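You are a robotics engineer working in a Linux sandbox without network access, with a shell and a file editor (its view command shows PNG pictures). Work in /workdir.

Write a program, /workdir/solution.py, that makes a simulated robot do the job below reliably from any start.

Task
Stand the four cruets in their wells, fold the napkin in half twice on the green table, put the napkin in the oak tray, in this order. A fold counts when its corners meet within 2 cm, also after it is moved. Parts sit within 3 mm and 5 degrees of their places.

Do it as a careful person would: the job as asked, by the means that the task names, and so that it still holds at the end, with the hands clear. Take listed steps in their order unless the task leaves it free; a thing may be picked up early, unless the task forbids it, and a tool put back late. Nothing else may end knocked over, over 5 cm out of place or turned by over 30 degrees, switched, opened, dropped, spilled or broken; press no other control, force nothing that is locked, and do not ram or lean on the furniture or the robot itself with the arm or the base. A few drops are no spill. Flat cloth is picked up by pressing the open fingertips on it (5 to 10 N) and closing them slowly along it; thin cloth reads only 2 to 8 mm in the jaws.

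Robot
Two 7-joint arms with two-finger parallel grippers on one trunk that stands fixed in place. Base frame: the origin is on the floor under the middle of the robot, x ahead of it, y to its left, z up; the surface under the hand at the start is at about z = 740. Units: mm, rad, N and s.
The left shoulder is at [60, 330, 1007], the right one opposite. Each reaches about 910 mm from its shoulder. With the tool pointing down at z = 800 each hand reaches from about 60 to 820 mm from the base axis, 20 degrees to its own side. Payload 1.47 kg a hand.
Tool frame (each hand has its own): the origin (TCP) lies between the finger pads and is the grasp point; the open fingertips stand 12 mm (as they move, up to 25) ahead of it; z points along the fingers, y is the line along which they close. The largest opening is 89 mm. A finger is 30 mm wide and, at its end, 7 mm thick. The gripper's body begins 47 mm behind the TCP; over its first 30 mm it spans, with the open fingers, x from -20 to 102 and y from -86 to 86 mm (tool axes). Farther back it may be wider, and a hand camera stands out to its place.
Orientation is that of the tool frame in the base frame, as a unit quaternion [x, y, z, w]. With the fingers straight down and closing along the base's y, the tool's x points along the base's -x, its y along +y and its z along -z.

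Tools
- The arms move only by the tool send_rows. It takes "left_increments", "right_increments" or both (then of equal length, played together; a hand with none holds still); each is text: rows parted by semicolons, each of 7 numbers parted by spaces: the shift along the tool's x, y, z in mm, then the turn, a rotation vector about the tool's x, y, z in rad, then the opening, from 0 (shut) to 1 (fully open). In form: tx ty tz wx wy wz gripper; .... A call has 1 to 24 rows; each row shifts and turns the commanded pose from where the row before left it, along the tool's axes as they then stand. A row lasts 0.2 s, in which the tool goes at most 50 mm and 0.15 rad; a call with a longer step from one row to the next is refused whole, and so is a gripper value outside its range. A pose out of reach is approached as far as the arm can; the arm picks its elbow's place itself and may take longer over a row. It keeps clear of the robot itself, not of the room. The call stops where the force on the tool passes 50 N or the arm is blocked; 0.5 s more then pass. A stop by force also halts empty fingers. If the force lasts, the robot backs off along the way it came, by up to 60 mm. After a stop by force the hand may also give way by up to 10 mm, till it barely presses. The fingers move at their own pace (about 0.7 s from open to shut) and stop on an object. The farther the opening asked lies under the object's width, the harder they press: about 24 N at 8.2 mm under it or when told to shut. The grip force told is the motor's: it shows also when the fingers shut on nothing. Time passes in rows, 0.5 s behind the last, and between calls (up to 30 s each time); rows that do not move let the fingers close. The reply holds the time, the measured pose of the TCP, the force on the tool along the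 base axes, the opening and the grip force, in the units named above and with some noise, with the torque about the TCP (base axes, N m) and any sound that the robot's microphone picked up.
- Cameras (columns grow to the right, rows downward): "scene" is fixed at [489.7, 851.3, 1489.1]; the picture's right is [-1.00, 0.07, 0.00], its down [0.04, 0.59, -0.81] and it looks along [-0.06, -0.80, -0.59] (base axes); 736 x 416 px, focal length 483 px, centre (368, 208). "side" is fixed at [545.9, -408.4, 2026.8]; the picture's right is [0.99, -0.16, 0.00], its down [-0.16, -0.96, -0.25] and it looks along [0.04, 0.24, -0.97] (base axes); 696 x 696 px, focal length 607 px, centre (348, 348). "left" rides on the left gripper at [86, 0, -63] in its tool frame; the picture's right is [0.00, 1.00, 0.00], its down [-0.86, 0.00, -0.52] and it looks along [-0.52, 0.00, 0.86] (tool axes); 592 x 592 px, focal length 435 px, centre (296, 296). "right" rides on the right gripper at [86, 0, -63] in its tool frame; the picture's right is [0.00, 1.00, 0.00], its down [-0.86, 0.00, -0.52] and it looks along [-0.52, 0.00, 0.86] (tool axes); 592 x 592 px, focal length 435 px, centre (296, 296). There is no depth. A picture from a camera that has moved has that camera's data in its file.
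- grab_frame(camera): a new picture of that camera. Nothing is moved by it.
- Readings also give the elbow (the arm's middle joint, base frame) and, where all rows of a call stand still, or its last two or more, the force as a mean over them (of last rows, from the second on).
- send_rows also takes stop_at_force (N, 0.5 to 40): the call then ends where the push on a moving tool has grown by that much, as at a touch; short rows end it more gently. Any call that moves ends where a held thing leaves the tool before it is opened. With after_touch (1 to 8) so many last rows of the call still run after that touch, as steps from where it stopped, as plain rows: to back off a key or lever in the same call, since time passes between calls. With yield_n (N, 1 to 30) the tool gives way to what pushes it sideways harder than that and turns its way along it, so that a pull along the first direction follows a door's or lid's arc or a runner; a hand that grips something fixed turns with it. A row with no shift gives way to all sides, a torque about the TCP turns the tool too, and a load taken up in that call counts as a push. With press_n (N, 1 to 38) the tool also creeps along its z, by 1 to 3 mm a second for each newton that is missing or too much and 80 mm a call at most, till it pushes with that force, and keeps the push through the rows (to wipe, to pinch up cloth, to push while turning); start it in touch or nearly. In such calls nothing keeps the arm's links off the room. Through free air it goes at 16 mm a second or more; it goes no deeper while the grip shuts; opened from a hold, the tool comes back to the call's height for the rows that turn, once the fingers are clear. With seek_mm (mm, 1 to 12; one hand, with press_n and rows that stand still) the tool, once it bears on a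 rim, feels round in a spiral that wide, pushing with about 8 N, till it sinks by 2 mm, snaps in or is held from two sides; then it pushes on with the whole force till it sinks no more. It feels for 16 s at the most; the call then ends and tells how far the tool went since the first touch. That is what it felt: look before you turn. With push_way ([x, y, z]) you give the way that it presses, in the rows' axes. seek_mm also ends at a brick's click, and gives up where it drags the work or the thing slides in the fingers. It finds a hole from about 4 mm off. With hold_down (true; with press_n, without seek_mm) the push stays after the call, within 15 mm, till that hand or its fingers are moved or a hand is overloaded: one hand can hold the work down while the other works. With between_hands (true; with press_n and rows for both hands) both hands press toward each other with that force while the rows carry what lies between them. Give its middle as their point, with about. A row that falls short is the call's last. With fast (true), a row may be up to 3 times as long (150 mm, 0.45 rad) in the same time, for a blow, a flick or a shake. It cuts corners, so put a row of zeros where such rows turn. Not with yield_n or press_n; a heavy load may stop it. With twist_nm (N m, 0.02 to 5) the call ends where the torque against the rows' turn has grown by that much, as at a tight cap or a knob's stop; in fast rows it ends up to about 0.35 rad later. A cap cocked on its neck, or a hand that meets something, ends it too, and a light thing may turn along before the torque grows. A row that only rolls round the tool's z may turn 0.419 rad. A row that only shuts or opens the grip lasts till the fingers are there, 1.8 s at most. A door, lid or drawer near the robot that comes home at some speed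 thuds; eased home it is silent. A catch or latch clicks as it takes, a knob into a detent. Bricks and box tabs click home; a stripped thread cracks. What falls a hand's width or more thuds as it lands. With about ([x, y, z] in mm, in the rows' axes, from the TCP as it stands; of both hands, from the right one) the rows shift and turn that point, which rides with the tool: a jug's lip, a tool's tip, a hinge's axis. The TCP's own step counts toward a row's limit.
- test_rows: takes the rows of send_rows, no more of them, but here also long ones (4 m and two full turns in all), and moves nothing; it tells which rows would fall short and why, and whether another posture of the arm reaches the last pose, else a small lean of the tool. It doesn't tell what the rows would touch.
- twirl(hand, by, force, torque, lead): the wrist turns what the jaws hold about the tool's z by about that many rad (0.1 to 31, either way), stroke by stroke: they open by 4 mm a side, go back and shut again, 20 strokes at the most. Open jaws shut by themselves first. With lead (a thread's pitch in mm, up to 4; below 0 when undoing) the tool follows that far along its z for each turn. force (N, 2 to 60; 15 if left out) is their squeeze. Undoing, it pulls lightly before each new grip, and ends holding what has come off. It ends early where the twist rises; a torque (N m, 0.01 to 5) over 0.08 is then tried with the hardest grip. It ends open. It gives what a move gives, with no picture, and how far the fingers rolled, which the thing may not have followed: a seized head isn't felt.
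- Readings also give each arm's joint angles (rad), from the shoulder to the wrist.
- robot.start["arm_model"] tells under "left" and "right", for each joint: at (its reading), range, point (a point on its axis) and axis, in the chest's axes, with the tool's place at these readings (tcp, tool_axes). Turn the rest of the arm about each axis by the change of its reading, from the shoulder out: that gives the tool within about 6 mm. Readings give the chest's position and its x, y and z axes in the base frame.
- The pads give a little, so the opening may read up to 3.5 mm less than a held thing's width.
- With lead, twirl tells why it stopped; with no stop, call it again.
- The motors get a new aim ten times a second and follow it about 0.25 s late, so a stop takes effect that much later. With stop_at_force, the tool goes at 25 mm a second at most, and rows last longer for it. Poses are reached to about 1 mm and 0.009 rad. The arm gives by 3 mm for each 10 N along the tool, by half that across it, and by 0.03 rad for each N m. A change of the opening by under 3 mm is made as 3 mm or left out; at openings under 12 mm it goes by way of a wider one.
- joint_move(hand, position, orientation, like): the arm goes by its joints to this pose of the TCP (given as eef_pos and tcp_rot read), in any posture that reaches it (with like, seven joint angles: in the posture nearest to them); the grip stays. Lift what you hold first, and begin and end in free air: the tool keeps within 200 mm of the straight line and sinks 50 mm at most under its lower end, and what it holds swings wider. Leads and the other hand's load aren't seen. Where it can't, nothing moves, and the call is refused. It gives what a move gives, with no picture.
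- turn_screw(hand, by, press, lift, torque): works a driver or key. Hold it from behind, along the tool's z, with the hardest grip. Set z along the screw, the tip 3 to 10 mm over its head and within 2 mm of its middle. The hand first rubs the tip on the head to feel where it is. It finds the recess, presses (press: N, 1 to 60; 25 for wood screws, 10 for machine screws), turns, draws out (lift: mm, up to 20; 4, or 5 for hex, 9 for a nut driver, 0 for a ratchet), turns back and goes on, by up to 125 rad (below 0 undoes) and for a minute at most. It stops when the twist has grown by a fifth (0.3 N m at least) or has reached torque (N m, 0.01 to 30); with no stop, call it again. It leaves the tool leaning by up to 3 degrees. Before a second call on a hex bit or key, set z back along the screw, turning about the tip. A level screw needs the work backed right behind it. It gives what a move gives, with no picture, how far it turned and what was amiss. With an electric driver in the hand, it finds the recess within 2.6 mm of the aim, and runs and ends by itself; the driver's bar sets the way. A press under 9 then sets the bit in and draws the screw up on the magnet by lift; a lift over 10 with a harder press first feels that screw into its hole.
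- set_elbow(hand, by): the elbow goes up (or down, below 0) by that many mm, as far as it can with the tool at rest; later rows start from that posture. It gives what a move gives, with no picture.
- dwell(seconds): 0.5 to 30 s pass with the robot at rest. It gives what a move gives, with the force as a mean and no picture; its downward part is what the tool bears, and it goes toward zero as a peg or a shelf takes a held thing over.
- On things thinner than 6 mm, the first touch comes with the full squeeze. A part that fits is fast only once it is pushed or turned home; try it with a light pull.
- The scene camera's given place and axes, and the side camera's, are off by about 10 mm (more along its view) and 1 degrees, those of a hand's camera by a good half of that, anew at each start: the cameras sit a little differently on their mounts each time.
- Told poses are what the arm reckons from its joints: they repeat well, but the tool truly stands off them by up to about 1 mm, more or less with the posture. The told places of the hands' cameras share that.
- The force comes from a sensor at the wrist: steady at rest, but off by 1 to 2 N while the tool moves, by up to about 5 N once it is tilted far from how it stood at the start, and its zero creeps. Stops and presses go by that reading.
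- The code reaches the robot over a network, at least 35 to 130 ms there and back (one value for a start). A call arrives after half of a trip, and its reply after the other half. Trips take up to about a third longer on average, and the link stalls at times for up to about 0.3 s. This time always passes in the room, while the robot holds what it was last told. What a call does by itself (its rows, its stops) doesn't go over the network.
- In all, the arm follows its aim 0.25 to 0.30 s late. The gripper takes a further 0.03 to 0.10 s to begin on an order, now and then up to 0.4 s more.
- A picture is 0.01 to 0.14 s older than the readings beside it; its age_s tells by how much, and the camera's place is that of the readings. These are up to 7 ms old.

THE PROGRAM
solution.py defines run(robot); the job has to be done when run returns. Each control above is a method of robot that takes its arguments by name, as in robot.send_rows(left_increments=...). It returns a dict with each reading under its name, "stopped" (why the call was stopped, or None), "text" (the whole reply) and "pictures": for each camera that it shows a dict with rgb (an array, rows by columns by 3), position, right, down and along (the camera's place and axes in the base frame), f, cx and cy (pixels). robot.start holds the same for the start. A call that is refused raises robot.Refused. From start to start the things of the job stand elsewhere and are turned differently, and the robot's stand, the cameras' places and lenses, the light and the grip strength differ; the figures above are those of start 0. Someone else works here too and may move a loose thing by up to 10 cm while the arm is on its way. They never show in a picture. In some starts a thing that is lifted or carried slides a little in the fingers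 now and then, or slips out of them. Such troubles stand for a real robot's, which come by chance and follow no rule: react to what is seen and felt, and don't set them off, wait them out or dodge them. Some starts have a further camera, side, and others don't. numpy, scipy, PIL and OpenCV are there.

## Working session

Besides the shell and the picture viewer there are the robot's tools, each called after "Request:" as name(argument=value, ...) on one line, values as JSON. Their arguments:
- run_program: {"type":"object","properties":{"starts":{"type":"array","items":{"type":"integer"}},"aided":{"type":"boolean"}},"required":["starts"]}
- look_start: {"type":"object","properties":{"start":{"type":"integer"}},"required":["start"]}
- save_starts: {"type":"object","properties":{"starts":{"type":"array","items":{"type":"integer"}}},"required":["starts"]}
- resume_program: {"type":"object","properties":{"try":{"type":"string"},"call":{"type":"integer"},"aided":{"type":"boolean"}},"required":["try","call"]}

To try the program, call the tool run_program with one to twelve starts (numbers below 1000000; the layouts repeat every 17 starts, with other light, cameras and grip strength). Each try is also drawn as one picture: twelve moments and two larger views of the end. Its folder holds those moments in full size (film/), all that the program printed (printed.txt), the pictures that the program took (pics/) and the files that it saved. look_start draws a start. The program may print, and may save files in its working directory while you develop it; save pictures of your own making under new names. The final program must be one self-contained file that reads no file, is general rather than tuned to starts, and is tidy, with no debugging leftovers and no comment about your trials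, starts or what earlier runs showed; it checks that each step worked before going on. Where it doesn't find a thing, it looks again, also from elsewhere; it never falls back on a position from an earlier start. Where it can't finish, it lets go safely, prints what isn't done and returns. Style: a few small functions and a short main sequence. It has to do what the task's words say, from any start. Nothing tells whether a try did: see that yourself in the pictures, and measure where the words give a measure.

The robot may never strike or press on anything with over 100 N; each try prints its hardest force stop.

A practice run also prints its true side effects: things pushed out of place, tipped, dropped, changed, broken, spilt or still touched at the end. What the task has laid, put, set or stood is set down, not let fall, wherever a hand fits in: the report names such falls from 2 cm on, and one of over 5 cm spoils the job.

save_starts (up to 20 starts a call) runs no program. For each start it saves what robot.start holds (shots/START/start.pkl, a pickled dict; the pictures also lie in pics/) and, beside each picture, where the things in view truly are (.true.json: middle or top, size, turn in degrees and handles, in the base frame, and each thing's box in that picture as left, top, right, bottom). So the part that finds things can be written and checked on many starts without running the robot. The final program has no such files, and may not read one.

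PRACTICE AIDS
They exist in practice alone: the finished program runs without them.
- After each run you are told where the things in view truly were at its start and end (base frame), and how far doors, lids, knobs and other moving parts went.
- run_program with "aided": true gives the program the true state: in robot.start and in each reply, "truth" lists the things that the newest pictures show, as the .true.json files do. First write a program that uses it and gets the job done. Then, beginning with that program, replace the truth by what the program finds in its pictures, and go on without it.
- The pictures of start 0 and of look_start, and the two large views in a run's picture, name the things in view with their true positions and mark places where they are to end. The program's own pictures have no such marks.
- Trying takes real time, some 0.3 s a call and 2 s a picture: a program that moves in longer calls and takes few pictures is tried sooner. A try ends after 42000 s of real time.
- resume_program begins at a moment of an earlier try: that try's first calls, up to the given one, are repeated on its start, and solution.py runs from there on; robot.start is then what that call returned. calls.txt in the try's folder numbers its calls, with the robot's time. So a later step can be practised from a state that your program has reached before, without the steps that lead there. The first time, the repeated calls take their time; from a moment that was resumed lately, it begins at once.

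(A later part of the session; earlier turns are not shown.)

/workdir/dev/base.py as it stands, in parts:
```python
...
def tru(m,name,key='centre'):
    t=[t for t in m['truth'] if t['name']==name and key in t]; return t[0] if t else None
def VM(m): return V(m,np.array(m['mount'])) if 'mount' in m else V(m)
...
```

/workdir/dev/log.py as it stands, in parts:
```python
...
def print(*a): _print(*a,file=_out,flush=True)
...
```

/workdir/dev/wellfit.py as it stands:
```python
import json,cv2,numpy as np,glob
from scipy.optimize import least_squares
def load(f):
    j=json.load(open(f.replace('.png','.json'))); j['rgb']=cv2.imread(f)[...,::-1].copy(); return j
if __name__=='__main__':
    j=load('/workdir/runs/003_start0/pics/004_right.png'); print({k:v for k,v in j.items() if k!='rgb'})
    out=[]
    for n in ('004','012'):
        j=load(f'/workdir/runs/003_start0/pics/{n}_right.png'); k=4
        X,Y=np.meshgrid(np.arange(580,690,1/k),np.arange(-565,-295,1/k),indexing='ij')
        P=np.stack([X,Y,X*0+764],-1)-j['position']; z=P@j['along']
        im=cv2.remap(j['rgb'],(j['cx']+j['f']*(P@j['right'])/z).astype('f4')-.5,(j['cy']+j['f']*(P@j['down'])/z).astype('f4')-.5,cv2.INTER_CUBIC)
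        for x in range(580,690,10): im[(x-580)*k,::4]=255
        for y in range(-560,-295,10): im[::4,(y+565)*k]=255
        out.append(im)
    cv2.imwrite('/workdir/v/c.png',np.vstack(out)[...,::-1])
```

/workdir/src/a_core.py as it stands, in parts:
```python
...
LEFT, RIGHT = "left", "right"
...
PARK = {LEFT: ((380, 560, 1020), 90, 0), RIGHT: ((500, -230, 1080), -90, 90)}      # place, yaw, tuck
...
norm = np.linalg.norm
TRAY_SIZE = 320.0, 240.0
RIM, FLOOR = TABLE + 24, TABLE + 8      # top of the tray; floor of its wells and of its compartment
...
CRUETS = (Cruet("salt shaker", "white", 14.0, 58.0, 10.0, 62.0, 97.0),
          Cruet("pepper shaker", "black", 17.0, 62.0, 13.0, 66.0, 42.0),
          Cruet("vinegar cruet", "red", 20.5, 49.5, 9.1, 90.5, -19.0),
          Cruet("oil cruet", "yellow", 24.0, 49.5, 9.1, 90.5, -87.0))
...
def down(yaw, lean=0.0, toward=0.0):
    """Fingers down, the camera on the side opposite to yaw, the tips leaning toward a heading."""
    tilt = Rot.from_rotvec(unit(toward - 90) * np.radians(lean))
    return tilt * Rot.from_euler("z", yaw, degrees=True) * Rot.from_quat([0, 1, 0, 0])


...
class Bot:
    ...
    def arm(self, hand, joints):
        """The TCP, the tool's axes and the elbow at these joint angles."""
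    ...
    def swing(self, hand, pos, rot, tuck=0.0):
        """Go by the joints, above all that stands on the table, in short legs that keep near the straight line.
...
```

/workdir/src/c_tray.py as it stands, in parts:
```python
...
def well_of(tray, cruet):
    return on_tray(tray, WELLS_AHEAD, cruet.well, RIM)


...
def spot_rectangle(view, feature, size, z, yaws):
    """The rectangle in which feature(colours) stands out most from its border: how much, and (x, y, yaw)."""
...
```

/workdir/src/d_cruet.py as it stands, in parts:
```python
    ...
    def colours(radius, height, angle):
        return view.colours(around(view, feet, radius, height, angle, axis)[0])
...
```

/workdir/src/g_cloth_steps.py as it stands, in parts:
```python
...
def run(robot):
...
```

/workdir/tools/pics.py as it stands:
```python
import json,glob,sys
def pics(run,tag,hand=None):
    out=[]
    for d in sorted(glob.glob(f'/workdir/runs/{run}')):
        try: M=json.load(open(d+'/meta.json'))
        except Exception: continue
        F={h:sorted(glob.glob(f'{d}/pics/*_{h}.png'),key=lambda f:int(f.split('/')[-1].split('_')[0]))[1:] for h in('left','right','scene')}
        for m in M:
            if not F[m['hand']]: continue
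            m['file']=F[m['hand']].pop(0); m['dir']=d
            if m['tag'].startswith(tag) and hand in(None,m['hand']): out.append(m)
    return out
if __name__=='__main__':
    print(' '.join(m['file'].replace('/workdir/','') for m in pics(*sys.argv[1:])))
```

View /tmp/m.png

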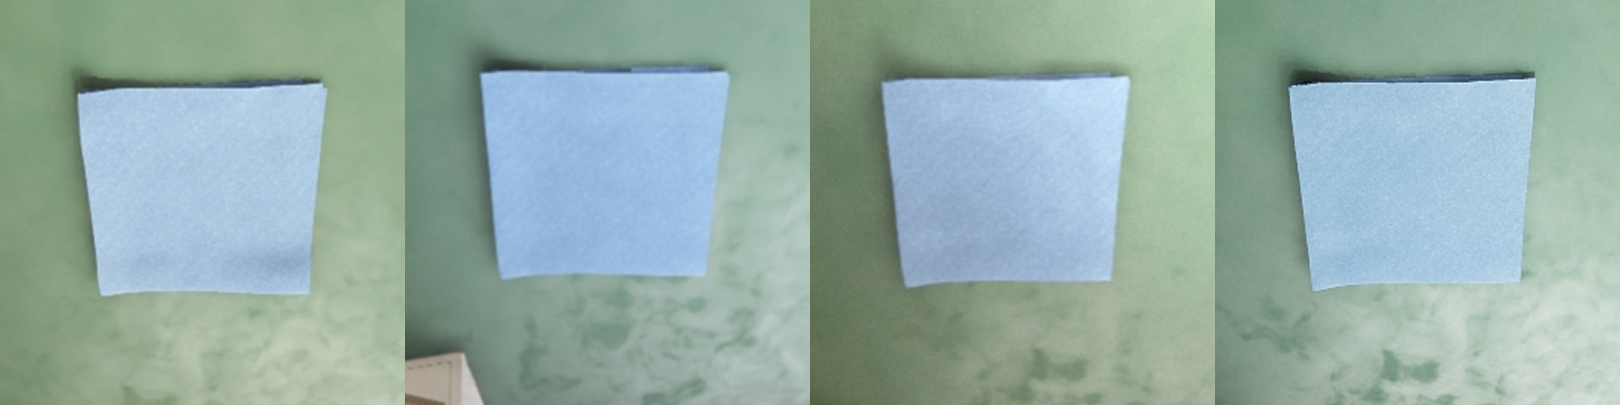

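```bash
cd /workdir; python3 - <<'E'
import glob,re,numpy as np
S=[];P=[]
for d in sorted(glob.glob('runs/01[6-9]_*')+glob.glob('runs/025_*')):
    for l in open(d+'/log.txt'):
        m=re.search(r'spot_cloth \[\[.*?\]\] \[(.*?)\] ([\d.]+) TRUE pairs (\d+) (\d+) all (\d+) top (\d+)',l)
        if not m: continue
        L=np.array(m.group(1).split(),float); sh=float(m.group(2)); a,b,al,top=map(int,m.groups()[2:])
        if L[1]<250 and L[0]>250: S.append((sh,max(a,b),int(np.abs(L-[338,168,338,168]).max()),top,d[5:]))
        elif L[0]<250 and top<800: P.append((sh,al,int(np.abs(L-168).max()),top,d[5:]))
print(len(S)); [print(s) for s in sorted(S)[:26]]
print(len(P)); [print(s) for s in sorted(P)[:14]]
print([s for s in S if s[1]>12 and s[0]>.85]); print([s for s in P if s[1]>19 and s[0]>.85])
E
d=runs/025_start3308; grep -E "^(7[0-9]|8[0-9]|9[0-9]|10[0-3]) " $d/log.txt | cut -c1-160; tail -5 $d/log.txt | cut -c1-200; grep -E "^(7[7-9]|8[0-9]|9[0-9]) " $d/all.txt | cut -c1-110
```

```text
90
(0.42, 9, 19, 761, '017_start2819')
(0.42, 133, 24, 768, '025_start3300')
(0.52, 14, 9, 764, '017_start2819')
(0.53, 12, 8, 763, '017_start2819')
(0.53, 105, 23, 760, '025_start3300')
(0.57, 23, 9, 761, '018_start3125')
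(0.6, 14, 32, 759, '017_start2796')
(0.62, 7, 27, 761, '017_start2819')
(0.66, 3, 26, 755, '018_start3125')
(0.69, 30, 12, 763, '018_start3051')
(0.69, 33, 24, 766, '017_start2745')
(0.7, 22, 14, 761, '017_start2745')
(0.7, 78, 25, 760, '025_start3300')
(0.74, 11, 11, 754, '017_start2819')
(0.77, 72, 7, 769, '025_start3300')
(0.78, 7, 14, 768, '017_start2745')
(0.78, 14, 30, 758, '017_start2796')
(0.82, 7, 12, 767, '017_start2745')
(0.82, 9, 19, 760, '017_start2796')
(0.82, 18, 20, 760, '017_start2819')
(0.82, 25, 23, 760, '017_start2819')
(0.83, 7, 24, 759, '018_start3148')
(0.84, 6, 9, 756, '017_start2819')
(0.85, 7, 23, 756, '017_start2796')
(0.86, 9, 9, 757, '017_start2796')
(0.86, 9, 14, 758, '017_start2819')
52
(0.23, 211, 11, 782, '025_start3300')
(0.89, 5, 6, 762, '019_start3180')
(0.91, 11, 2, 756, '017_start2915')
(0.92, 6, 8, 763, '019_start3181')
(0.92, 14, 6, 756, '018_start3000')
(0.92, 17, 4, 757, '019_start3179')
(0.93, 4, 6, 763, '025_start3301')
(0.93, 4, 7, 762, '019_start3192')
(0.93, 5, 7, 763, '019_start3190')
(0.93, 5, 7, 763, '025_start3299')
(0.93, 5, 7, 763, '025_start3303')
(0.93, 5, 8, 762, '025_start3304')
(0.93, 5, 8, 762, '025_start3306')
(0.93, 5, 8, 764, '019_start3191')
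[(0.88, 18, 24, 758, '017_start2745'), (0.93, 14, 17, 757, '017_start2745'), (0.92, 15, 20, 757, '018_start3000'), (0.87, 16, 24, 759, '018_start3081'), (0.87, 14, 3, 759, '018_start3148')]
[]
70 t100 take pep right [ 0.9 -0.7 50.6] 34.0 [0.2 1. ]
72 t101 secure True
75 t105 secure True
83 t116 sink False hold [ 0.9 -0.7 47.3] z 16.8 xy [0.8 0.1] el [216.0, -240.1, 1243.9]
90 t124 sink False hold [ 0.9 -0.9 49.9] z 15.6 xy [ 0.3 -0.7] el [214.8, -243.1, 1246.2]
98 t150 sink True hold [ 0.9 -0.7 47.3] z 3.1 xy [-6.1  0.1] el [213.9, -253.9, 1249.9]
102 t154 stands_in pep True
102 t154 insert pep True [ -0.7   0.1 -16. ] 0
234 t360 is_neat True
240 t370 find_tray [ 405.6 -480.4   -1. ] [ 0.6 -0.4 -0. ]
246 t381 squeeze ('r', 6.3, 21.4)
Stopped: the tray is not to be seen. Not done: put it in the tray.
END real 2080 t 409.1 TRUE pairs 3 1 all 6 top 764 [[293, -395], [290, -394], [289, -394], [292, -398]]
77 107.2 ['seat:pep'] joint_move r [529.5, -219.9, 915.0] F [-0.2, 0.0, -0.7] gap 34.0 28.2 el [120, -199, 126
78 109.3 ['seat:pep'] send_rows r [529.9, -436.8, 913.7] F [0.2, 0.5, -0.5] gap 34.0 27.9 el [166, -254, 1275]
80 110.7 ['sink'] send_rows r [530.6, -438.8, 825.1] F [-0.1, 0.0, -0.3] gap 34.0 28.1 el [208, -239, 1248] q 
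81 111.5 ['sink'] send_rows r [530.5, -438.8, 825.5] F [-0.3, 0.1, -0.6] gap 34.0 27.6 el [208, -239, 1248] q 
82 113.5 ['sink'] send_rows r [530.6, -438.6, 812.2] F [0.4, 2.2, 0.5] gap 34.0 28.1 el [215, -239, 1243] q [0
83 115.7 ['sink'] send_rows r [531.0, -439.2, 812.1] F [-2.8, 3.8, 8.5] gap 34.0 27.7 el [216, -240, 1243] q [
84 117.0 ['seat:pep'] send_rows r [529.6, -439.8, 910.0] F [0.0, -0.1, -1.0] gap 34.0 28.0 el [167, -257, 1274
85 117.8 ['seat:pep'] send_rows r [530.3, -437.9, 915.0] F [0.2, 0.2, -0.8] gap 34.0 28.1 el [164, -258, 1277]
87 119.2 ['sink'] send_rows r [530.9, -440.4, 828.0] F [0.1, 0.0, -0.6] gap 34.0 27.8 el [207, -244, 1251] q [
88 120.0 ['sink'] send_rows r [531.1, -439.3, 828.1] F [0.0, 0.2, -0.9] gap 34.0 27.5 el [206, -244, 1251] q [
89 122.1 ['sink'] send_rows r [531.0, -440.6, 813.6] F [0.0, 0.1, 0.2] gap 34.0 27.7 el [214, -244, 1246] q [0
90 124.3 ['sink'] send_rows r [531.4, -440.3, 813.5] F [-4.3, 0.7, 10.1] gap 34.0 28.0 el [214, -243, 1246] q 
91 125.6 ['seat:pep'] send_rows r [529.8, -440.2, 910.6] F [-0.3, -0.3, -0.6] gap 34.0 28.0 el [164, -263, 127
92 126.4 ['seat:pep'] send_rows r [530.7, -438.9, 915.8] F [0.1, 0.3, -0.7] gap 34.0 27.9 el [164, -263, 1277]
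94 127.8 ['sink'] send_rows r [531.9, -439.4, 824.7] F [-0.3, 0.0, -0.7] gap 34.0 28.4 el [208, -245, 1251] q 
95 128.7 ['sink'] send_rows r [531.6, -439.6, 825.6] F [-0.1, 0.0, -0.5] gap 34.0 27.7 el [208, -246, 1251] q 
96 130.7 ['sink'] send_rows r [531.2, -438.5, 811.6] F [-0.2, 0.4, 0.2] gap 34.0 28.1 el [215, -245, 1246] q [
97 132.9 ['sink'] send_rows r [531.2, -439.3, 807.0] F [0.0, 1.8, -1.5] gap 34.0 27.9 el [217, -245, 1245] q [
98 150.5 ['sink'] send_rows r [524.4, -439.3, 798.4] F [0.0, -3.2, 7.4] gap 34.0 27.7 el [213, -253, 1249] q [
99 152.0 ['insert:pep'] send_rows r [524.3, -439.5, 798.3] F [-0.2, -0.1, 0.1] gap 49.5 0.0 el [214, -255, 125
```

```bash
cd /workdir; cat > dev/t_sink.py <<'E'
exec(open('/workdir/dev/base.py').read())
import re,json
rows=[]
for d in sorted(sum([glob.glob('/workdir/runs/%s_*'%r) for r in ('019','021','023','024','025')],[])):
    M=json.load(open(d+'/meta.json')); A={int(l.split()[0]):l for l in open(d+'/all.txt')}
    for m in M:
        last=m['tag'].split('/')[-1]
        if not last.startswith('seat'): continue
        c=[c for c in CRUETS if c.name[:3]==last[-3:]][0]; t=tru(m,c.name); tr=tru(m,'oak tray')
        if not t or not tr: continue
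        w=well_of(np.r_[tr['centre'][:2],tr['yaw']+90],c); off=np.array(t['centre'])-m['pos']
        L=[]; k=m['call']+1
        while k in A and "'sink'" in A[k]:
            L.append([np.array(eval(x)) for x in re.findall(r'\[[-\d., ]+\]',A[k])[:2]]); k+=1
        if len(L)<3: continue
        hz=-off[2]+c.height/2
        rows.append((len(L),d[-13:],last[-3:],(L[1][0]+off-w)[:2],(L[2][0]+off-w)[:2],[ '%.0f'%(x[0][2]-hz-FLOOR) for x in L[2:]],L[3][1] if len(L)>3 else None))
import collections
print(collections.Counter(r[0] for r in rows))
a=np.array([r[3] for r in rows]); b=np.array([r[4] for r in rows]); print('above',a.mean(0),a.std(0),'contact',b.mean(0),b.std(0))
for r in rows:
    if r[0]>3: print(*r)
E
python3 dev/t_sink.py | cut -c1-140
```

```text
Counter({3: 147, 4: 19, 5: 2})
above [0.08 0.27] [1.05 1.33] contact [0.25 0.02] [1.02 1.31]
4 021_start3215 vin [-0.2  4.8] [-0.6  3. ] ['14', '0'] [-3.4 -1.7  8.1]
4 023_start3268 sal [-0.2  1.6] [-0.6  0.6] ['4', '4'] [-3.2 -0.5  9.7]
4 023_start3268 oil [0.7 1.6] [1.  0.3] ['6', '6'] [0.1 0.5 7.2]
4 023_start3279 sal [2.2 3.6] [2. 3.] ['17', '17'] [-4.4 -2.7  9.2]
4 023_start3279 sal [1.7 4.1] [1.2 3.5] ['13', '-0'] [-5.7 -0.2 12.2]
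4 023_start3279 vin [-2.5 -0.6] [-1.7 -0.5] ['16', '1'] [-3.4  1.  10.2]
4 023_start3279 oil [-1.  -3.2] [-0.9 -3.2] ['13', '-0'] [-1.8  0.9  6.8]
4 024_start3279 vin [-2.8 -1.1] [-2.3 -2. ] ['16', '16'] [-1.4  0.7  6.7]
4 024_start3279 vin [-1.8 -0.1] [-1.5 -0.1] ['14', '1'] [-1.9  0.7  6.7]
4 024_start3283 oil [-0.26  5.16] [-0.86  4.66] ['17', '15'] [-0.1 -1.3  6.8]
4 024_start3283 oil [-1.86  3.26] [-1.26  3.36] ['16', '15'] [-0.2 -0.9  7.2]
4 024_start3284 vin [ 0.5 -0.2] [ 0.5 -0.6] ['2', '1'] [-1.3 -0.1  8.5]
4 024_start3284 sal [4.2 2.5] [4.3 2.2] ['16', '16'] [-2.2 -0.8  8.8]
4 024_start3284 sal [4.  2.5] [4.7 1.9] ['16', '16'] [-2.8  0.   9.4]
5 024_start3284 sal [3.9 2.5] [4.7 2.3] ['16', '16', '-0'] [-2.3  0.6 10.1]
4 025_start3298 oil [-0.8 -1.3] [ 0.1 -1.5] ['1', '0'] [-0.1 -0.3  6.5]
4 025_start3305 oil [-0.9  0.4] [-1.1  0. ] ['7', '7'] [-2.6  1.   7.6]
4 025_start3308 pep [ 0.6 -2. ] [ 0.7 -1.8] ['14', '14'] [-2.8  3.8  8.5]
4 025_start3308 pep [-0.2 -1.4] [-0.3 -2.7] ['16', '16'] [-4.3  0.7 10.1]
5 025_start3308 pep [ 0.9 -1.7] [ 0.5 -0.6] ['14', '9', '1'] [ 0.   1.8 -1.5]
4 025_start3310 oil [0.3 0.1] [-0.6  0.4] ['0', '0'] [-0.8  0.7  7.8]
```

```bash
cd /workdir; cat > dev/t_wood.py <<'E'
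exec(open('/workdir/dev/base.py').read())
import collections
def wood(colours): return np.clip((colours[..., 0] - colours[..., 1]) / 0.25 - 0.4, -1, 1)
R=collections.defaultdict(list)
for run in('025_*','019_*'):
  n=collections.Counter()
  for m in pics(run,''):
    last=m['tag'].split('/')[-1]
    if last=='find_tray': k=m['tag'].split('/')[0]+('N' if m['tag'].startswith('put_in') and n[m['dir']] else ''); n[m['dir']]+=m['tag'].startswith('put_in'); k+='0' if 'measure' in m['tag'] else ''
    elif last=='survey_cruets' and run[:3]=='025': k='none'
    else: continue
    s,t=spot_rectangle(VM(m),wood,TRAY_SIZE,RIM,np.arange(-9,9,3)); R[k].append((round(float(s),2),m['dir'][-4:]))
for k in R: print(k,len(R[k]),sorted(R[k])[:5],sorted(R[k])[-3:])
E
python3 dev/t_wood.py; for s in 3300 3181 3283; do head -8 runs/0*_start$s/all.txt | grep "joint_move r" | sed -E 's/F \[[^]]*\] gap [0-9. ]*//' | cut -c1-140 | head -6; done 2>/dev/null | head -24; grep -l "leant" runs/01[4-9]*/log.txt runs/02*/log.txt
```

```text
stand_cruets0 24 [(1.39, '3308'), (1.56, '3181'), (1.6, '3179'), (1.64, '3300'), (1.67, '3299')] [(1.88, '3310'), (1.9, '3191'), (1.91, '3193')]
none 24 [(0.19, '3299'), (0.19, '3308'), (0.23, '3303'), (0.24, '3301'), (0.25, '3313')] [(0.42, '3305'), (0.47, '3310'), (0.49, '3300')]
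stand_cruets 22 [(1.36, '3308'), (1.5, '3179'), (1.56, '3299'), (1.58, '3188'), (1.63, '3312')] [(1.81, '3193'), (1.82, '3183'), (1.83, '3305')]
put_in_tray 21 [(1.35, '3308'), (1.51, '3179'), (1.56, '3299'), (1.58, '3188'), (1.64, '3312')] [(1.81, '3298'), (1.82, '3183'), (1.83, '3305')]
put_in_trayN 24 [(0.57, '3308'), (0.72, '3308'), (0.75, '3308'), (0.78, '3308'), (0.9, '3179')] [(1.1, '3183'), (1.1, '3310'), (1.11, '3191')]
3 8.3 ['find_tray'] joint_move r [463.7, -118.5, 1038.0] el [88, -322, 1302] q [0.8, -0.1, -0.3, 1.9, -0.0, 1.3, -2.3]
4 9.5 ['find_tray'] joint_move r [472.5, -146.4, 1048.2] el [91, -338, 1303] q [1.1, -0.1, -0.6, 1.9, -0.1, 1.3, -2.0]
5 10.8 ['find_tray'] joint_move r [481.7, -174.3, 1058.5] el [102, -369, 1299] q [1.5, -0.2, -1.0, 1.9, -0.2, 1.4, -1.7]
6 11.8 ['find_tray'] joint_move r [490.4, -201.4, 1069.5] el [98, -368, 1299] q [1.4, -0.2, -1.0, 1.9, -0.2, 1.4, -1.4]
7 13.7 ['find_tray'] joint_move r [500.3, -230.5, 1079.9] el [76, -227, 1285] q [1.9, 0.4, -1.9, 1.8, 0.4, 1.5, -1.6]
9 15.3 ['measure_tray'] joint_move r [532.7, -254.7, 930.0] el [121, -204, 1269] q [1.5, 0.4, -1.5, 2.0, 0.5, 1.1, -1.8]
5 6.5 ['find_tray'] joint_move r [466.8, -96.0, 1051.7] el [96, -309, 1302] q [0.5, -0.0, 0.0, 1.8, 0.0, 1.3, -2.3]
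6 8.1 ['find_tray'] joint_move r [475.2, -128.9, 1058.1] el [97, -326, 1301] q [1.1, -0.1, -0.7, 1.9, -0.1, 1.4, -2.0]
7 9.4 ['find_tray'] joint_move r [483.4, -163.2, 1065.8] el [103, -356, 1299] q [1.5, -0.2, -1.0, 1.8, -0.1, 1.4, -1.7]
8 11.3 ['find_tray'] joint_move r [491.9, -196.1, 1072.8] el [69, -246, 1293] q [2.1, 0.3, -2.0, 1.8, 0.3, 1.4, -1.8]
4 5.3 ['find_tray'] joint_move r [468.9, -76.5, 1039.9] el [105, -302, 1300] q [0.4, 0.0, 0.1, 1.8, -0.0, 1.3, -2.3]
5 7.0 ['find_tray'] joint_move r [476.2, -115.2, 1050.3] el [100, -317, 1302] q [1.1, -0.0, -0.6, 1.8, -0.0, 1.3, -2.0]
6 8.3 ['find_tray'] joint_move r [484.2, -153.0, 1059.9] el [106, -351, 1300] q [1.6, -0.2, -1.1, 1.8, -0.1, 1.4, -1.7]
7 10.2 ['find_tray'] joint_move r [492.1, -191.0, 1070.1] el [68, -244, 1292] q [2.1, 0.3, -1.9, 1.8, 0.3, 1.4, -1.8]
8 11.2 ['find_tray'] joint_move r [499.8, -230.6, 1079.7] el [75, -238, 1290] q [2.0, 0.3, -2.0, 1.8, 0.3, 1.5, -1.6]
runs/021_start3226/log.txt
runs/023_start3268/log.txt
runs/025_start3300/log.txt
```

```bash
cd /workdir; cat > dev/t_el.py <<'E'
import glob,re,json,sys,numpy as np,collections
W=collections.defaultdict(list); starts=[]
for d in sorted(sum([glob.glob('/workdir/runs/%s_*'%r) for r in sys.argv[1:]],[])):
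    M=json.load(open(d+'/meta.json')); ty=[t['centre'][1] for m in M for t in m['truth'] or [] if t['name']=='oak tray' and 'centre' in t][0]
    prev=None
    for l in open(d+'/all.txt'):
        m=re.search(r' r \[([^]]*)\].*? el \[([^]]*)\] q \[([^]]*)\]',l)
        if not m: continue
        el=eval(m.group(2)); tag=re.search(r"\[(.*?)\]",l).group(1)[1:12]
        W[tag.split(':')[0]].append((el[1],int(ty),d[-4:],int(l.split()[0]),[int(float(x)) for x in m.group(1).split(',')]))
for k,v in W.items():
    w=sorted(v,key=lambda x:x[0]-x[1])[0]; print(k,'min el',min(v)[0],'| worst rel',w[0]-w[1],w)
E
python3 dev/t_el.py 019 025; grep leant runs/021_start3226/log.txt | cut -c1-150; python3 - <<'E'
import pickle,glob
r=[]
for f in sorted(glob.glob('/workdir/shots/*/start.pkl'))[:40]:
    s=pickle.load(open(f,'rb')); r.append((int(f.split('/')[-2])%17,[int(x) for x in s['right_eef_pos']],int(s['right_elbow'][1]),[round(x,1) for x in s['right_joint angles'][:4]]))
for x in sorted(r)[:20]: print(x)
E
```

```text
find_tray' min el -487 | worst rel -92 (-422, -330, '3195', 1, [455, -187, 1054])
measure_tra min el -253 | worst rel 74 (-206, -280, '3300', 10, [532, -253, 929])
survey_crue min el -250 | worst rel 53 (-227, -280, '3181', 25, [500, -230, 1080])
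approach min el -340 | worst rel 19 (-261, -280, '3300', 55, [373, 42, 980])
take min el -236 | worst rel 132 (-148, -280, '3181', 61, [317, 179, 855])
carry min el -260 | worst rel 93 (-187, -280, '3300', 108, [531, -19, 829])
seat min el -294 | worst rel 26 (-254, -280, '3300', 205, [530, -366, 913])
sink' min el -296 | worst rel 51 (-229, -280, '3300', 207, [530, -368, 828])
insert min el -299 | worst rel 19 (-261, -280, '3300', 211, [530, -367, 914])
stand_cruet min el -300 | worst rel 20 (-260, -280, '3181', 234, [531, -369, 914])
find_napkin min el -473 | worst rel -93 (-473, -380, '3303', 194, [407, -176, 1095])
lay_strip' min el -368 | worst rel -21 (-301, -280, '3181', 243, [383, 10, 1017])
pinch' min el -315 | worst rel 25 (-255, -280, '3181', 247, [464, -58, 804])
squeeze' min el -295 | worst rel 59 (-221, -280, '3181', 272, [435, 53, 769])
lay' min el -376 | worst rel -72 (-352, -280, '3300', 233, [335, -95, 939])
release' min el -322 | worst rel -25 (-305, -280, '3181', 278, [429, -32, 837])
lay_pack' min el -288 | worst rel 13 (-267, -280, '3300', 245, [404, 51, 998])
take_pack' min el -241 | worst rel 89 (-191, -280, '3181', 295, [492, -91, 997])
put_in_tray min el -451 | worst rel -40 (-370, -330, '3188', 288, [427, -403, 789])
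set_down' min el -269 | worst rel 104 (-226, -330, '3304', 84, [531, -70, 915])
let_go' min el -242 | worst rel 49 (-231, -280, '3300', 332, [389, 99, 1119])
seen_in_wel min el -297 | worst rel 19 (-261, -280, '3300', 212, [530, -367, 914])
look_around min el -197 | worst rel 183 (-197, -380, '3303', 160, [196, 200, 1050])
  # 47 71.8 [] ['the right forearm leant on something, up to 38 N', 'hardest press of base, trunk or arm so far: 35 N', 'stopped in row 6 (right hand)
  # 222 360.3 [] ['the right forearm leant on something, up to 24 N', 'hardest press of base, trunk or arm so far: 35 N', 'stopped in row 5 (right han
(0, [425, -182, 1077], -437, [1.4, -0.5, -0.8, 2.0])
(1, [390, -248, 1088], -495, [1.3, -0.7, -0.7, 2.1])
(2, [461, -26, 988], -285, [0.4, 0.1, 0.2, 1.9])
(3, [433, -162, 998], -413, [1.4, -0.4, -0.9, 2.2])
(4, [444, -129, 1049], -344, [0.9, -0.2, -0.4, 2.0])
(5, [429, -171, 1016], -425, [1.4, -0.4, -0.9, 2.1])
(6, [443, -134, 1039], -349, [1.0, -0.2, -0.4, 2.0])
(7, [365, -140, 1092], -406, [1.0, -0.4, -0.4, 2.1])
(8, [448, -116, 1006], -324, [0.6, -0.1, -0.1, 2.0])
(9, [441, -140, 997], -361, [1.2, -0.2, -0.7, 2.1])
(10, [405, -222, 1079], -474, [1.4, -0.6, -0.8, 2.1])
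(11, [443, -133, 1004], -345, [0.9, -0.2, -0.4, 2.1])
(12, [421, -190, 1074], -445, [1.4, -0.5, -0.8, 2.0])
(13, [439, -145, 1001], -392, [1.5, -0.3, -0.9, 2.1])
(14, [454, -89, 1026], -309, [0.5, -0.1, 0.1, 1.9])
(15, [421, -191, 1078], -447, [1.4, -0.5, -0.8, 2.0])
(16, [453, -90, 1013], -310, [0.4, -0.1, 0.1, 2.0])
```

```bash
cd /workdir; cat > dev/t_sw.py <<'E'
exec(open('/workdir/dev/base.py').read())
class R:
    Refused=Exception
    def __init__(s,st): s.start=st
def near_ik(bot,hand,pos,rot,like):
    def f(j):
        tcp,ax,el=bot.arm(hand,j); return np.r_[tcp-pos,300*cv2.Rodrigues(rot.as_matrix()@ax.T)[0].ravel(),j-like]
    return least_squares(f,like,max_nfev=60).x
class Sim(Bot):
    def call(s,tool,**a):
        h=a['hand']; j0=np.array(s.now[h+'_joint angles']); p0=s.pos(h); p=np.array(a['position']); j=near_ik(s,h,p,Rot.from_quat(a['orientation']),np.array(a['like']))
        for t in np.linspace(0,1,8):
            tcp,ax,el=s.arm(h,j0+(j-j0)*t); s.el.append(el); d=p-p0; u=np.clip((tcp-p0)@d/max(d@d,1),0,1); s.dev.append(norm(tcp-p0-u*d)); s.tcp.append(tcp)
        s.n+=1; s.now.update({h+'_joint angles':j,h+'_eef_pos':p,h+'_tcp_rot':a['orientation']})
if len(sys.argv)>1: exec(open(sys.argv[1]).read())
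seen=set()
for f in sorted(glob.glob('/workdir/shots/*/start.pkl')):
    k=int(f.split('/')[-2])%17
    if k in seen: continue
    seen.add(k); st=pickle.load(open(f,'rb')); import json
    T=[t for g in glob.glob(os.path.dirname(f)+'/pics/*.true.json') for t in (lambda j: j if isinstance(j,list) else j.get('things',[]))(json.load(open(g)))]
    tr=[t for t in T if t['name']=='oak tray']
    if not tr: continue
    tr=tr[0]; ty=(tr.get('centre') or tr['top'])[1]; tx=tr['centre'][0] if 'centre' in tr else tr['top'][0]+36
    b=Sim(R(st)); out=[]; NT=globals().get('NT',0); ST=globals().get('ST',0)
    cy=max(10,ty+330); cx=max(570,tx+30)
    for name,pos,rot,tuck in (('park',PARK[RIGHT][0],down(-90),90),('look',(tx+70,ty+100,1080),down(-90),90),('nap',(tx-110,ty+360,1120),down(0),NT),('strip',(tx+40,ty+220,915),down(-82),ST),
          ('x',(cx+45,cy-145,915),down(-90),ST),('nap',(cx-195,cy,1120),down(0),NT),('pack',(cx-140,cy,872),down(0),-35),('x',(cx-140,cy-80,915),down(0),-35),('nap',(cx-195,cy+40,1120),down(0),NT),('look',(tx+70,ty+100,1080),down(-90),90),('take',(cx-65,cy-45,915),down(180),120)):
        b.el=[];b.dev=[];b.tcp=[];b.n=0; b.swing(RIGHT,pos,rot,tuck)
        if name!='x': out.append('%s %d/%d/%d'%(name,min(e[1] for e in b.el)-ty,max(b.dev),b.n))
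    print(k,int(ty),' | '.join(out))
E
time python3 dev/t_sw.py
```

```text
Traceback (most recent call last):
  File "/workdir/dev/t_sw.py", line 29, in <module>
    b.el=[];b.dev=[];b.tcp=[];b.n=0; b.swing(RIGHT,pos,rot,tuck)
                                     ~~~~~~~^^^^^^^^^^^^^^^^^^^^
  File "<string>", line 188, in swing
  File "<string>", line 152, in go
  File "<string>", line 147, in line
  File "<string>", line 134, in play
  File "/workdir/dev/t_sw.py", line 11, in call
    h=a['hand']; j0=np.array(s.now[h+'_joint angles']); p0=s.pos(h); p=np.array(a['position']); j=near_ik(s,h,p,Rot.from_quat(a['orientation']),np.array(a['like']))
      ~^^^^^^^^
KeyError: 'hand'

real	0m0.760s
user	0m0.828s
sys	0m0.077s
```

```bash
cd /workdir; wc -l src/*.py; cat src/a_core.py
```

```text
  214 src/a_core.py
   75 src/b_view.py
  116 src/c_tray.py
  149 src/d_cruet.py
   27 src/e_cloth.py
  363 src/f_cruet_steps.py
  197 src/g_cloth_steps.py
 1141 total
"""Stand four cruets in their wells, fold the napkin in half twice and lay it in the tray."""
from dataclasses import dataclass, field, replace

import cv2
import numpy as np
from scipy.optimize import least_squares
from scipy.spatial.transform import Rotation as Rot

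LEFT, RIGHT = "left", "right"
SIDE = {LEFT: 1, RIGHT: -1}
OTHER = {LEFT: RIGHT, RIGHT: LEFT}
SHOULDER = {LEFT: np.array([60.0, 330.0]), RIGHT: np.array([60.0, -330.0])}
REACH = 685.0           # from the shoulder, with the fingers pointing down
OPEN = 88.9
TABLE = 740.0
ALOFT = TABLE + 175     # at this height a hand and its load clear all that stands on the table
PARK = {LEFT: ((380, 560, 1020), 90, 0), RIGHT: ((500, -230, 1080), -90, 90)}      # place, yaw, tuck
UP = np.array([0.0, 0.0, 1.0])
norm = np.linalg.norm

TRAY_SIZE = 320.0, 240.0
RIM, FLOOR = TABLE + 24, TABLE + 8      # top of the tray; floor of its wells and of its compartment
WELLS_AHEAD = 120.0                     # of the tray's middle
COMPARTMENT_AHEAD = -36.0
NAPKIN = 340.0


@dataclass(frozen=True)
class Cruet:
    name: str
    colour: str
    radius: float
    shoulder: float     # height up to which it has that radius
    top: float          # radius of its cap or cork
    height: float
    well: float         # place of its well in the row

    @property
    def shaker(self):
        return self.name.endswith("shaker")


CRUETS = (Cruet("salt shaker", "white", 14.0, 58.0, 10.0, 62.0, 97.0),
          Cruet("pepper shaker", "black", 17.0, 62.0, 13.0, 66.0, 42.0),
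          Cruet("vinegar cruet", "red", 20.5, 49.5, 9.1, 90.5, -19.0),
          Cruet("oil cruet", "yellow", 24.0, 49.5, 9.1, 90.5, -87.0))


@dataclass
class Scene:
    """What has been seen of the things of the job."""
    tray: np.ndarray = None                         # x, y, yaw
    feet: dict = field(default_factory=dict)        # of the cruets that wait their turn
    left_at: dict = field(default_factory=dict)     # where a hand last had to do with each cruet
    table: object = None                            # a view of the table between the arms
    napkin: np.ndarray = None                       # corners of its outline


class Failed(Exception):
    """A step could not be finished."""


# ---------------------------------------------------------------- geometry (mm, degrees)

def unit(heading):
    return np.array([np.cos(np.radians(heading)), np.sin(np.radians(heading)), 0.0])


def heading_of(vector):
    return np.degrees(np.arctan2(vector[1], vector[0]))


def wrap(angle):
    return (angle + 180) % 360 - 180


def at(point, z):
    return np.array([point[0], point[1], z], float)


def down(yaw, lean=0.0, toward=0.0):
    """Fingers down, the camera on the side opposite to yaw, the tips leaning toward a heading."""
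    tilt = Rot.from_rotvec(unit(toward - 90) * np.radians(lean))
    return tilt * Rot.from_euler("z", yaw, degrees=True) * Rot.from_quat([0, 1, 0, 0])


def tip(gap):
    """How far the fingertips stand ahead of the TCP at an opening."""
    return np.sqrt(55 ** 2 - (gap / 2 - 9) ** 2) - 30


# ---------------------------------------------------------------- motion

class Bot:
    """The robot with its newest readings; moves are given as poses in the base frame."""

    def __init__(self, robot):
        self.robot = robot
        self.now = dict(robot.start)
        self.asked = {hand: min(OPEN, self.gap(hand)) for hand in SIDE}
        self.mount = {hand: np.zeros(6) for hand in SIDE}

    def pos(self, hand):
        return np.array(self.now[hand + "_eef_pos"], float)

    def rot(self, hand):
        return Rot.from_quat(self.now[hand + "_tcp_rot"])

    def gap(self, hand):
        return self.now[hand + "_finger_gap"]

    def call(self, tool, **args):
        reply = getattr(self.robot, tool)(**args)
        self.now.update(reply)
        return reply.get("stopped")

    def look(self, hand):
        self.call("grab_frame", camera=hand)
        return View(self.now["pictures"][hand], self.mount[hand])

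    def play(self, paths, **options):
        """Run {hand: [(position, rotation, opening), ...]}; gives why it was stopped, or None."""
        last = {hand: (self.pos(hand), self.rot(hand)) for hand in paths}
        for first in range(0, len(next(iter(paths.values()))), 24):
            args = {}
            for hand, path in paths.items():
                rows = []
                for pos, rot, gap in path[first:first + 24]:
                    back = last[hand][1].inv()
                    row = [*back.apply(pos - last[hand][0]), *(back * rot).as_rotvec(), gap / OPEN]
                    rows.append(" ".join(f"{value:.4f}" for value in row))
                    last[hand], self.asked[hand] = (pos, rot), gap
                args[hand + "_increments"] = ";".join(rows)
            stopped = self.call("send_rows", **args, **options)
            if stopped:
                return stopped
        return None

    def line(self, goals, step=35.0, **options):
        """Go straight to {hand: (position, rotation, opening)}; None leaves a part as it is."""
        legs, rows = {}, 1
        for hand, (pos, rot, gap) in goals.items():
            shift = np.zeros(3) if pos is None else pos - self.pos(hand)
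            turn = np.zeros(3) if rot is None else (rot * self.rot(hand).inv()).as_rotvec()
            legs[hand] = shift, turn, self.asked[hand] if gap is None else gap
            rows = max(rows, int(np.ceil(max(norm(shift) / step, norm(turn) / 0.13))))
        return self.play({hand: [(self.pos(hand) + shift * t, Rot.from_rotvec(turn * t) * self.rot(hand), gap)
                                 for t in np.arange(1, rows + 1) / rows]
                          for hand, (shift, turn, gap) in legs.items()}, **options)

    def go(self, hand, pos=None, rot=None, gap=None, **options):
        return self.line({hand: (pos, rot, gap)}, **options)

    def grip(self, hands, gaps, **options):
        return self.play({hand: [(self.pos(hand), self.rot(hand), gap) for gap in gaps] for hand in hands}, **options)

    def arm(self, hand, joints):
        """The TCP, the tool's axes and the elbow at these joint angles."""
        model = self.robot.start["arm_model"][hand]
        turn, shift, points = np.eye(3), np.array(self.robot.start["chest position"], float), []
        for point, axis, angle in zip(model["point"], model["axis"], np.subtract(joints, model["at"])):
            points.append(turn @ point + shift)
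            turn = turn @ cv2.Rodrigues(np.multiply(axis, angle / norm(axis)))[0]
            shift = points[-1] - turn @ point
        return turn @ model["tcp"] + shift, turn @ np.transpose(model["tool_axes"]), points[3]

    def posture(self, hand, pos, rot, tuck):
        """Joint angles for a pose, with the elbow tucked in by that much toward the other arm."""
        bearing = heading_of(pos[:2] - SHOULDER[hand])
        inward = unit(bearing - 90 * SIDE[hand])[:2]
        roll = wrap(SIDE[hand] * (heading_of(rot.apply([1, 0, 0])) - bearing))
        swivel = tuck / 150
        usual = np.array([np.radians(-SIDE[hand] * bearing) + swivel, 0.5, -swivel, 1.8, 0, 1, np.radians(roll)])

        def misfit(joints):
            tcp, axes, elbow = self.arm(hand, joints)
            return np.r_[tcp - pos, 300 * cv2.Rodrigues(rot.as_matrix() @ axes.T)[0].ravel(),
                         0.05 * ((elbow[:2] - SHOULDER[hand]) @ inward - tuck), joints - usual]
        lowest = np.where((np.arange(7) == 1) & (tuck != 0), 0.05, -np.inf)
        joints = least_squares(misfit, usual, bounds=(lowest, np.inf), max_nfev=40).x
        return np.radians(wrap(np.degrees(joints)))

    def swing(self, hand, pos, rot, tuck=0.0):
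        """Go by the joints, above all that stands on the table, in short legs that keep near the straight line.

        It ends early where a load slips out, and then gives the reason."""
        if self.pos(hand)[2] < ALOFT - 15:
            self.go(hand, at(self.pos(hand), ALOFT))
        way = self.pos(hand), np.array(pos, float)
        postures = np.array(self.now[hand + "_joint angles"]), self.posture(hand, way[1], rot, tuck)
        count = int(np.abs(postures[1] - postures[0])[:6].max() / 0.5) + 2
        for leg, (point, like) in enumerate(zip(np.linspace(*way, count)[1:], np.linspace(*postures, count)[1:]), 2):
            turned = rot if leg == count else down(heading_of(-self.arm(hand, like)[1][:, 0]))
            try:
                stopped = self.call("joint_move", hand=hand, position=point.tolist(),
                                    orientation=turned.as_quat().tolist(), like=like.tolist())
            except self.robot.Refused:
                stopped = self.go(hand, point, turned)
            if stopped and "left the tool" not in stopped:
                raise Failed(f"the {hand} arm met something on its way")
            if stopped:
                return stopped
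        return None

    def park(self, hand):
        """Get this hand out of the other one's way."""
        pos, yaw, tuck = PARK[hand]
        if SIDE[hand] * (self.pos(hand)[1] - pos[1]) < -10 or self.pos(hand)[2] < ALOFT - 15:
            self.swing(hand, pos, down(yaw), tuck)

    def look_from(self, hand, pos, yaw, tuck=0.0):
        self.park(OTHER[hand])
        self.swing(hand, pos, down(yaw), tuck)
        return self.look(hand)
```

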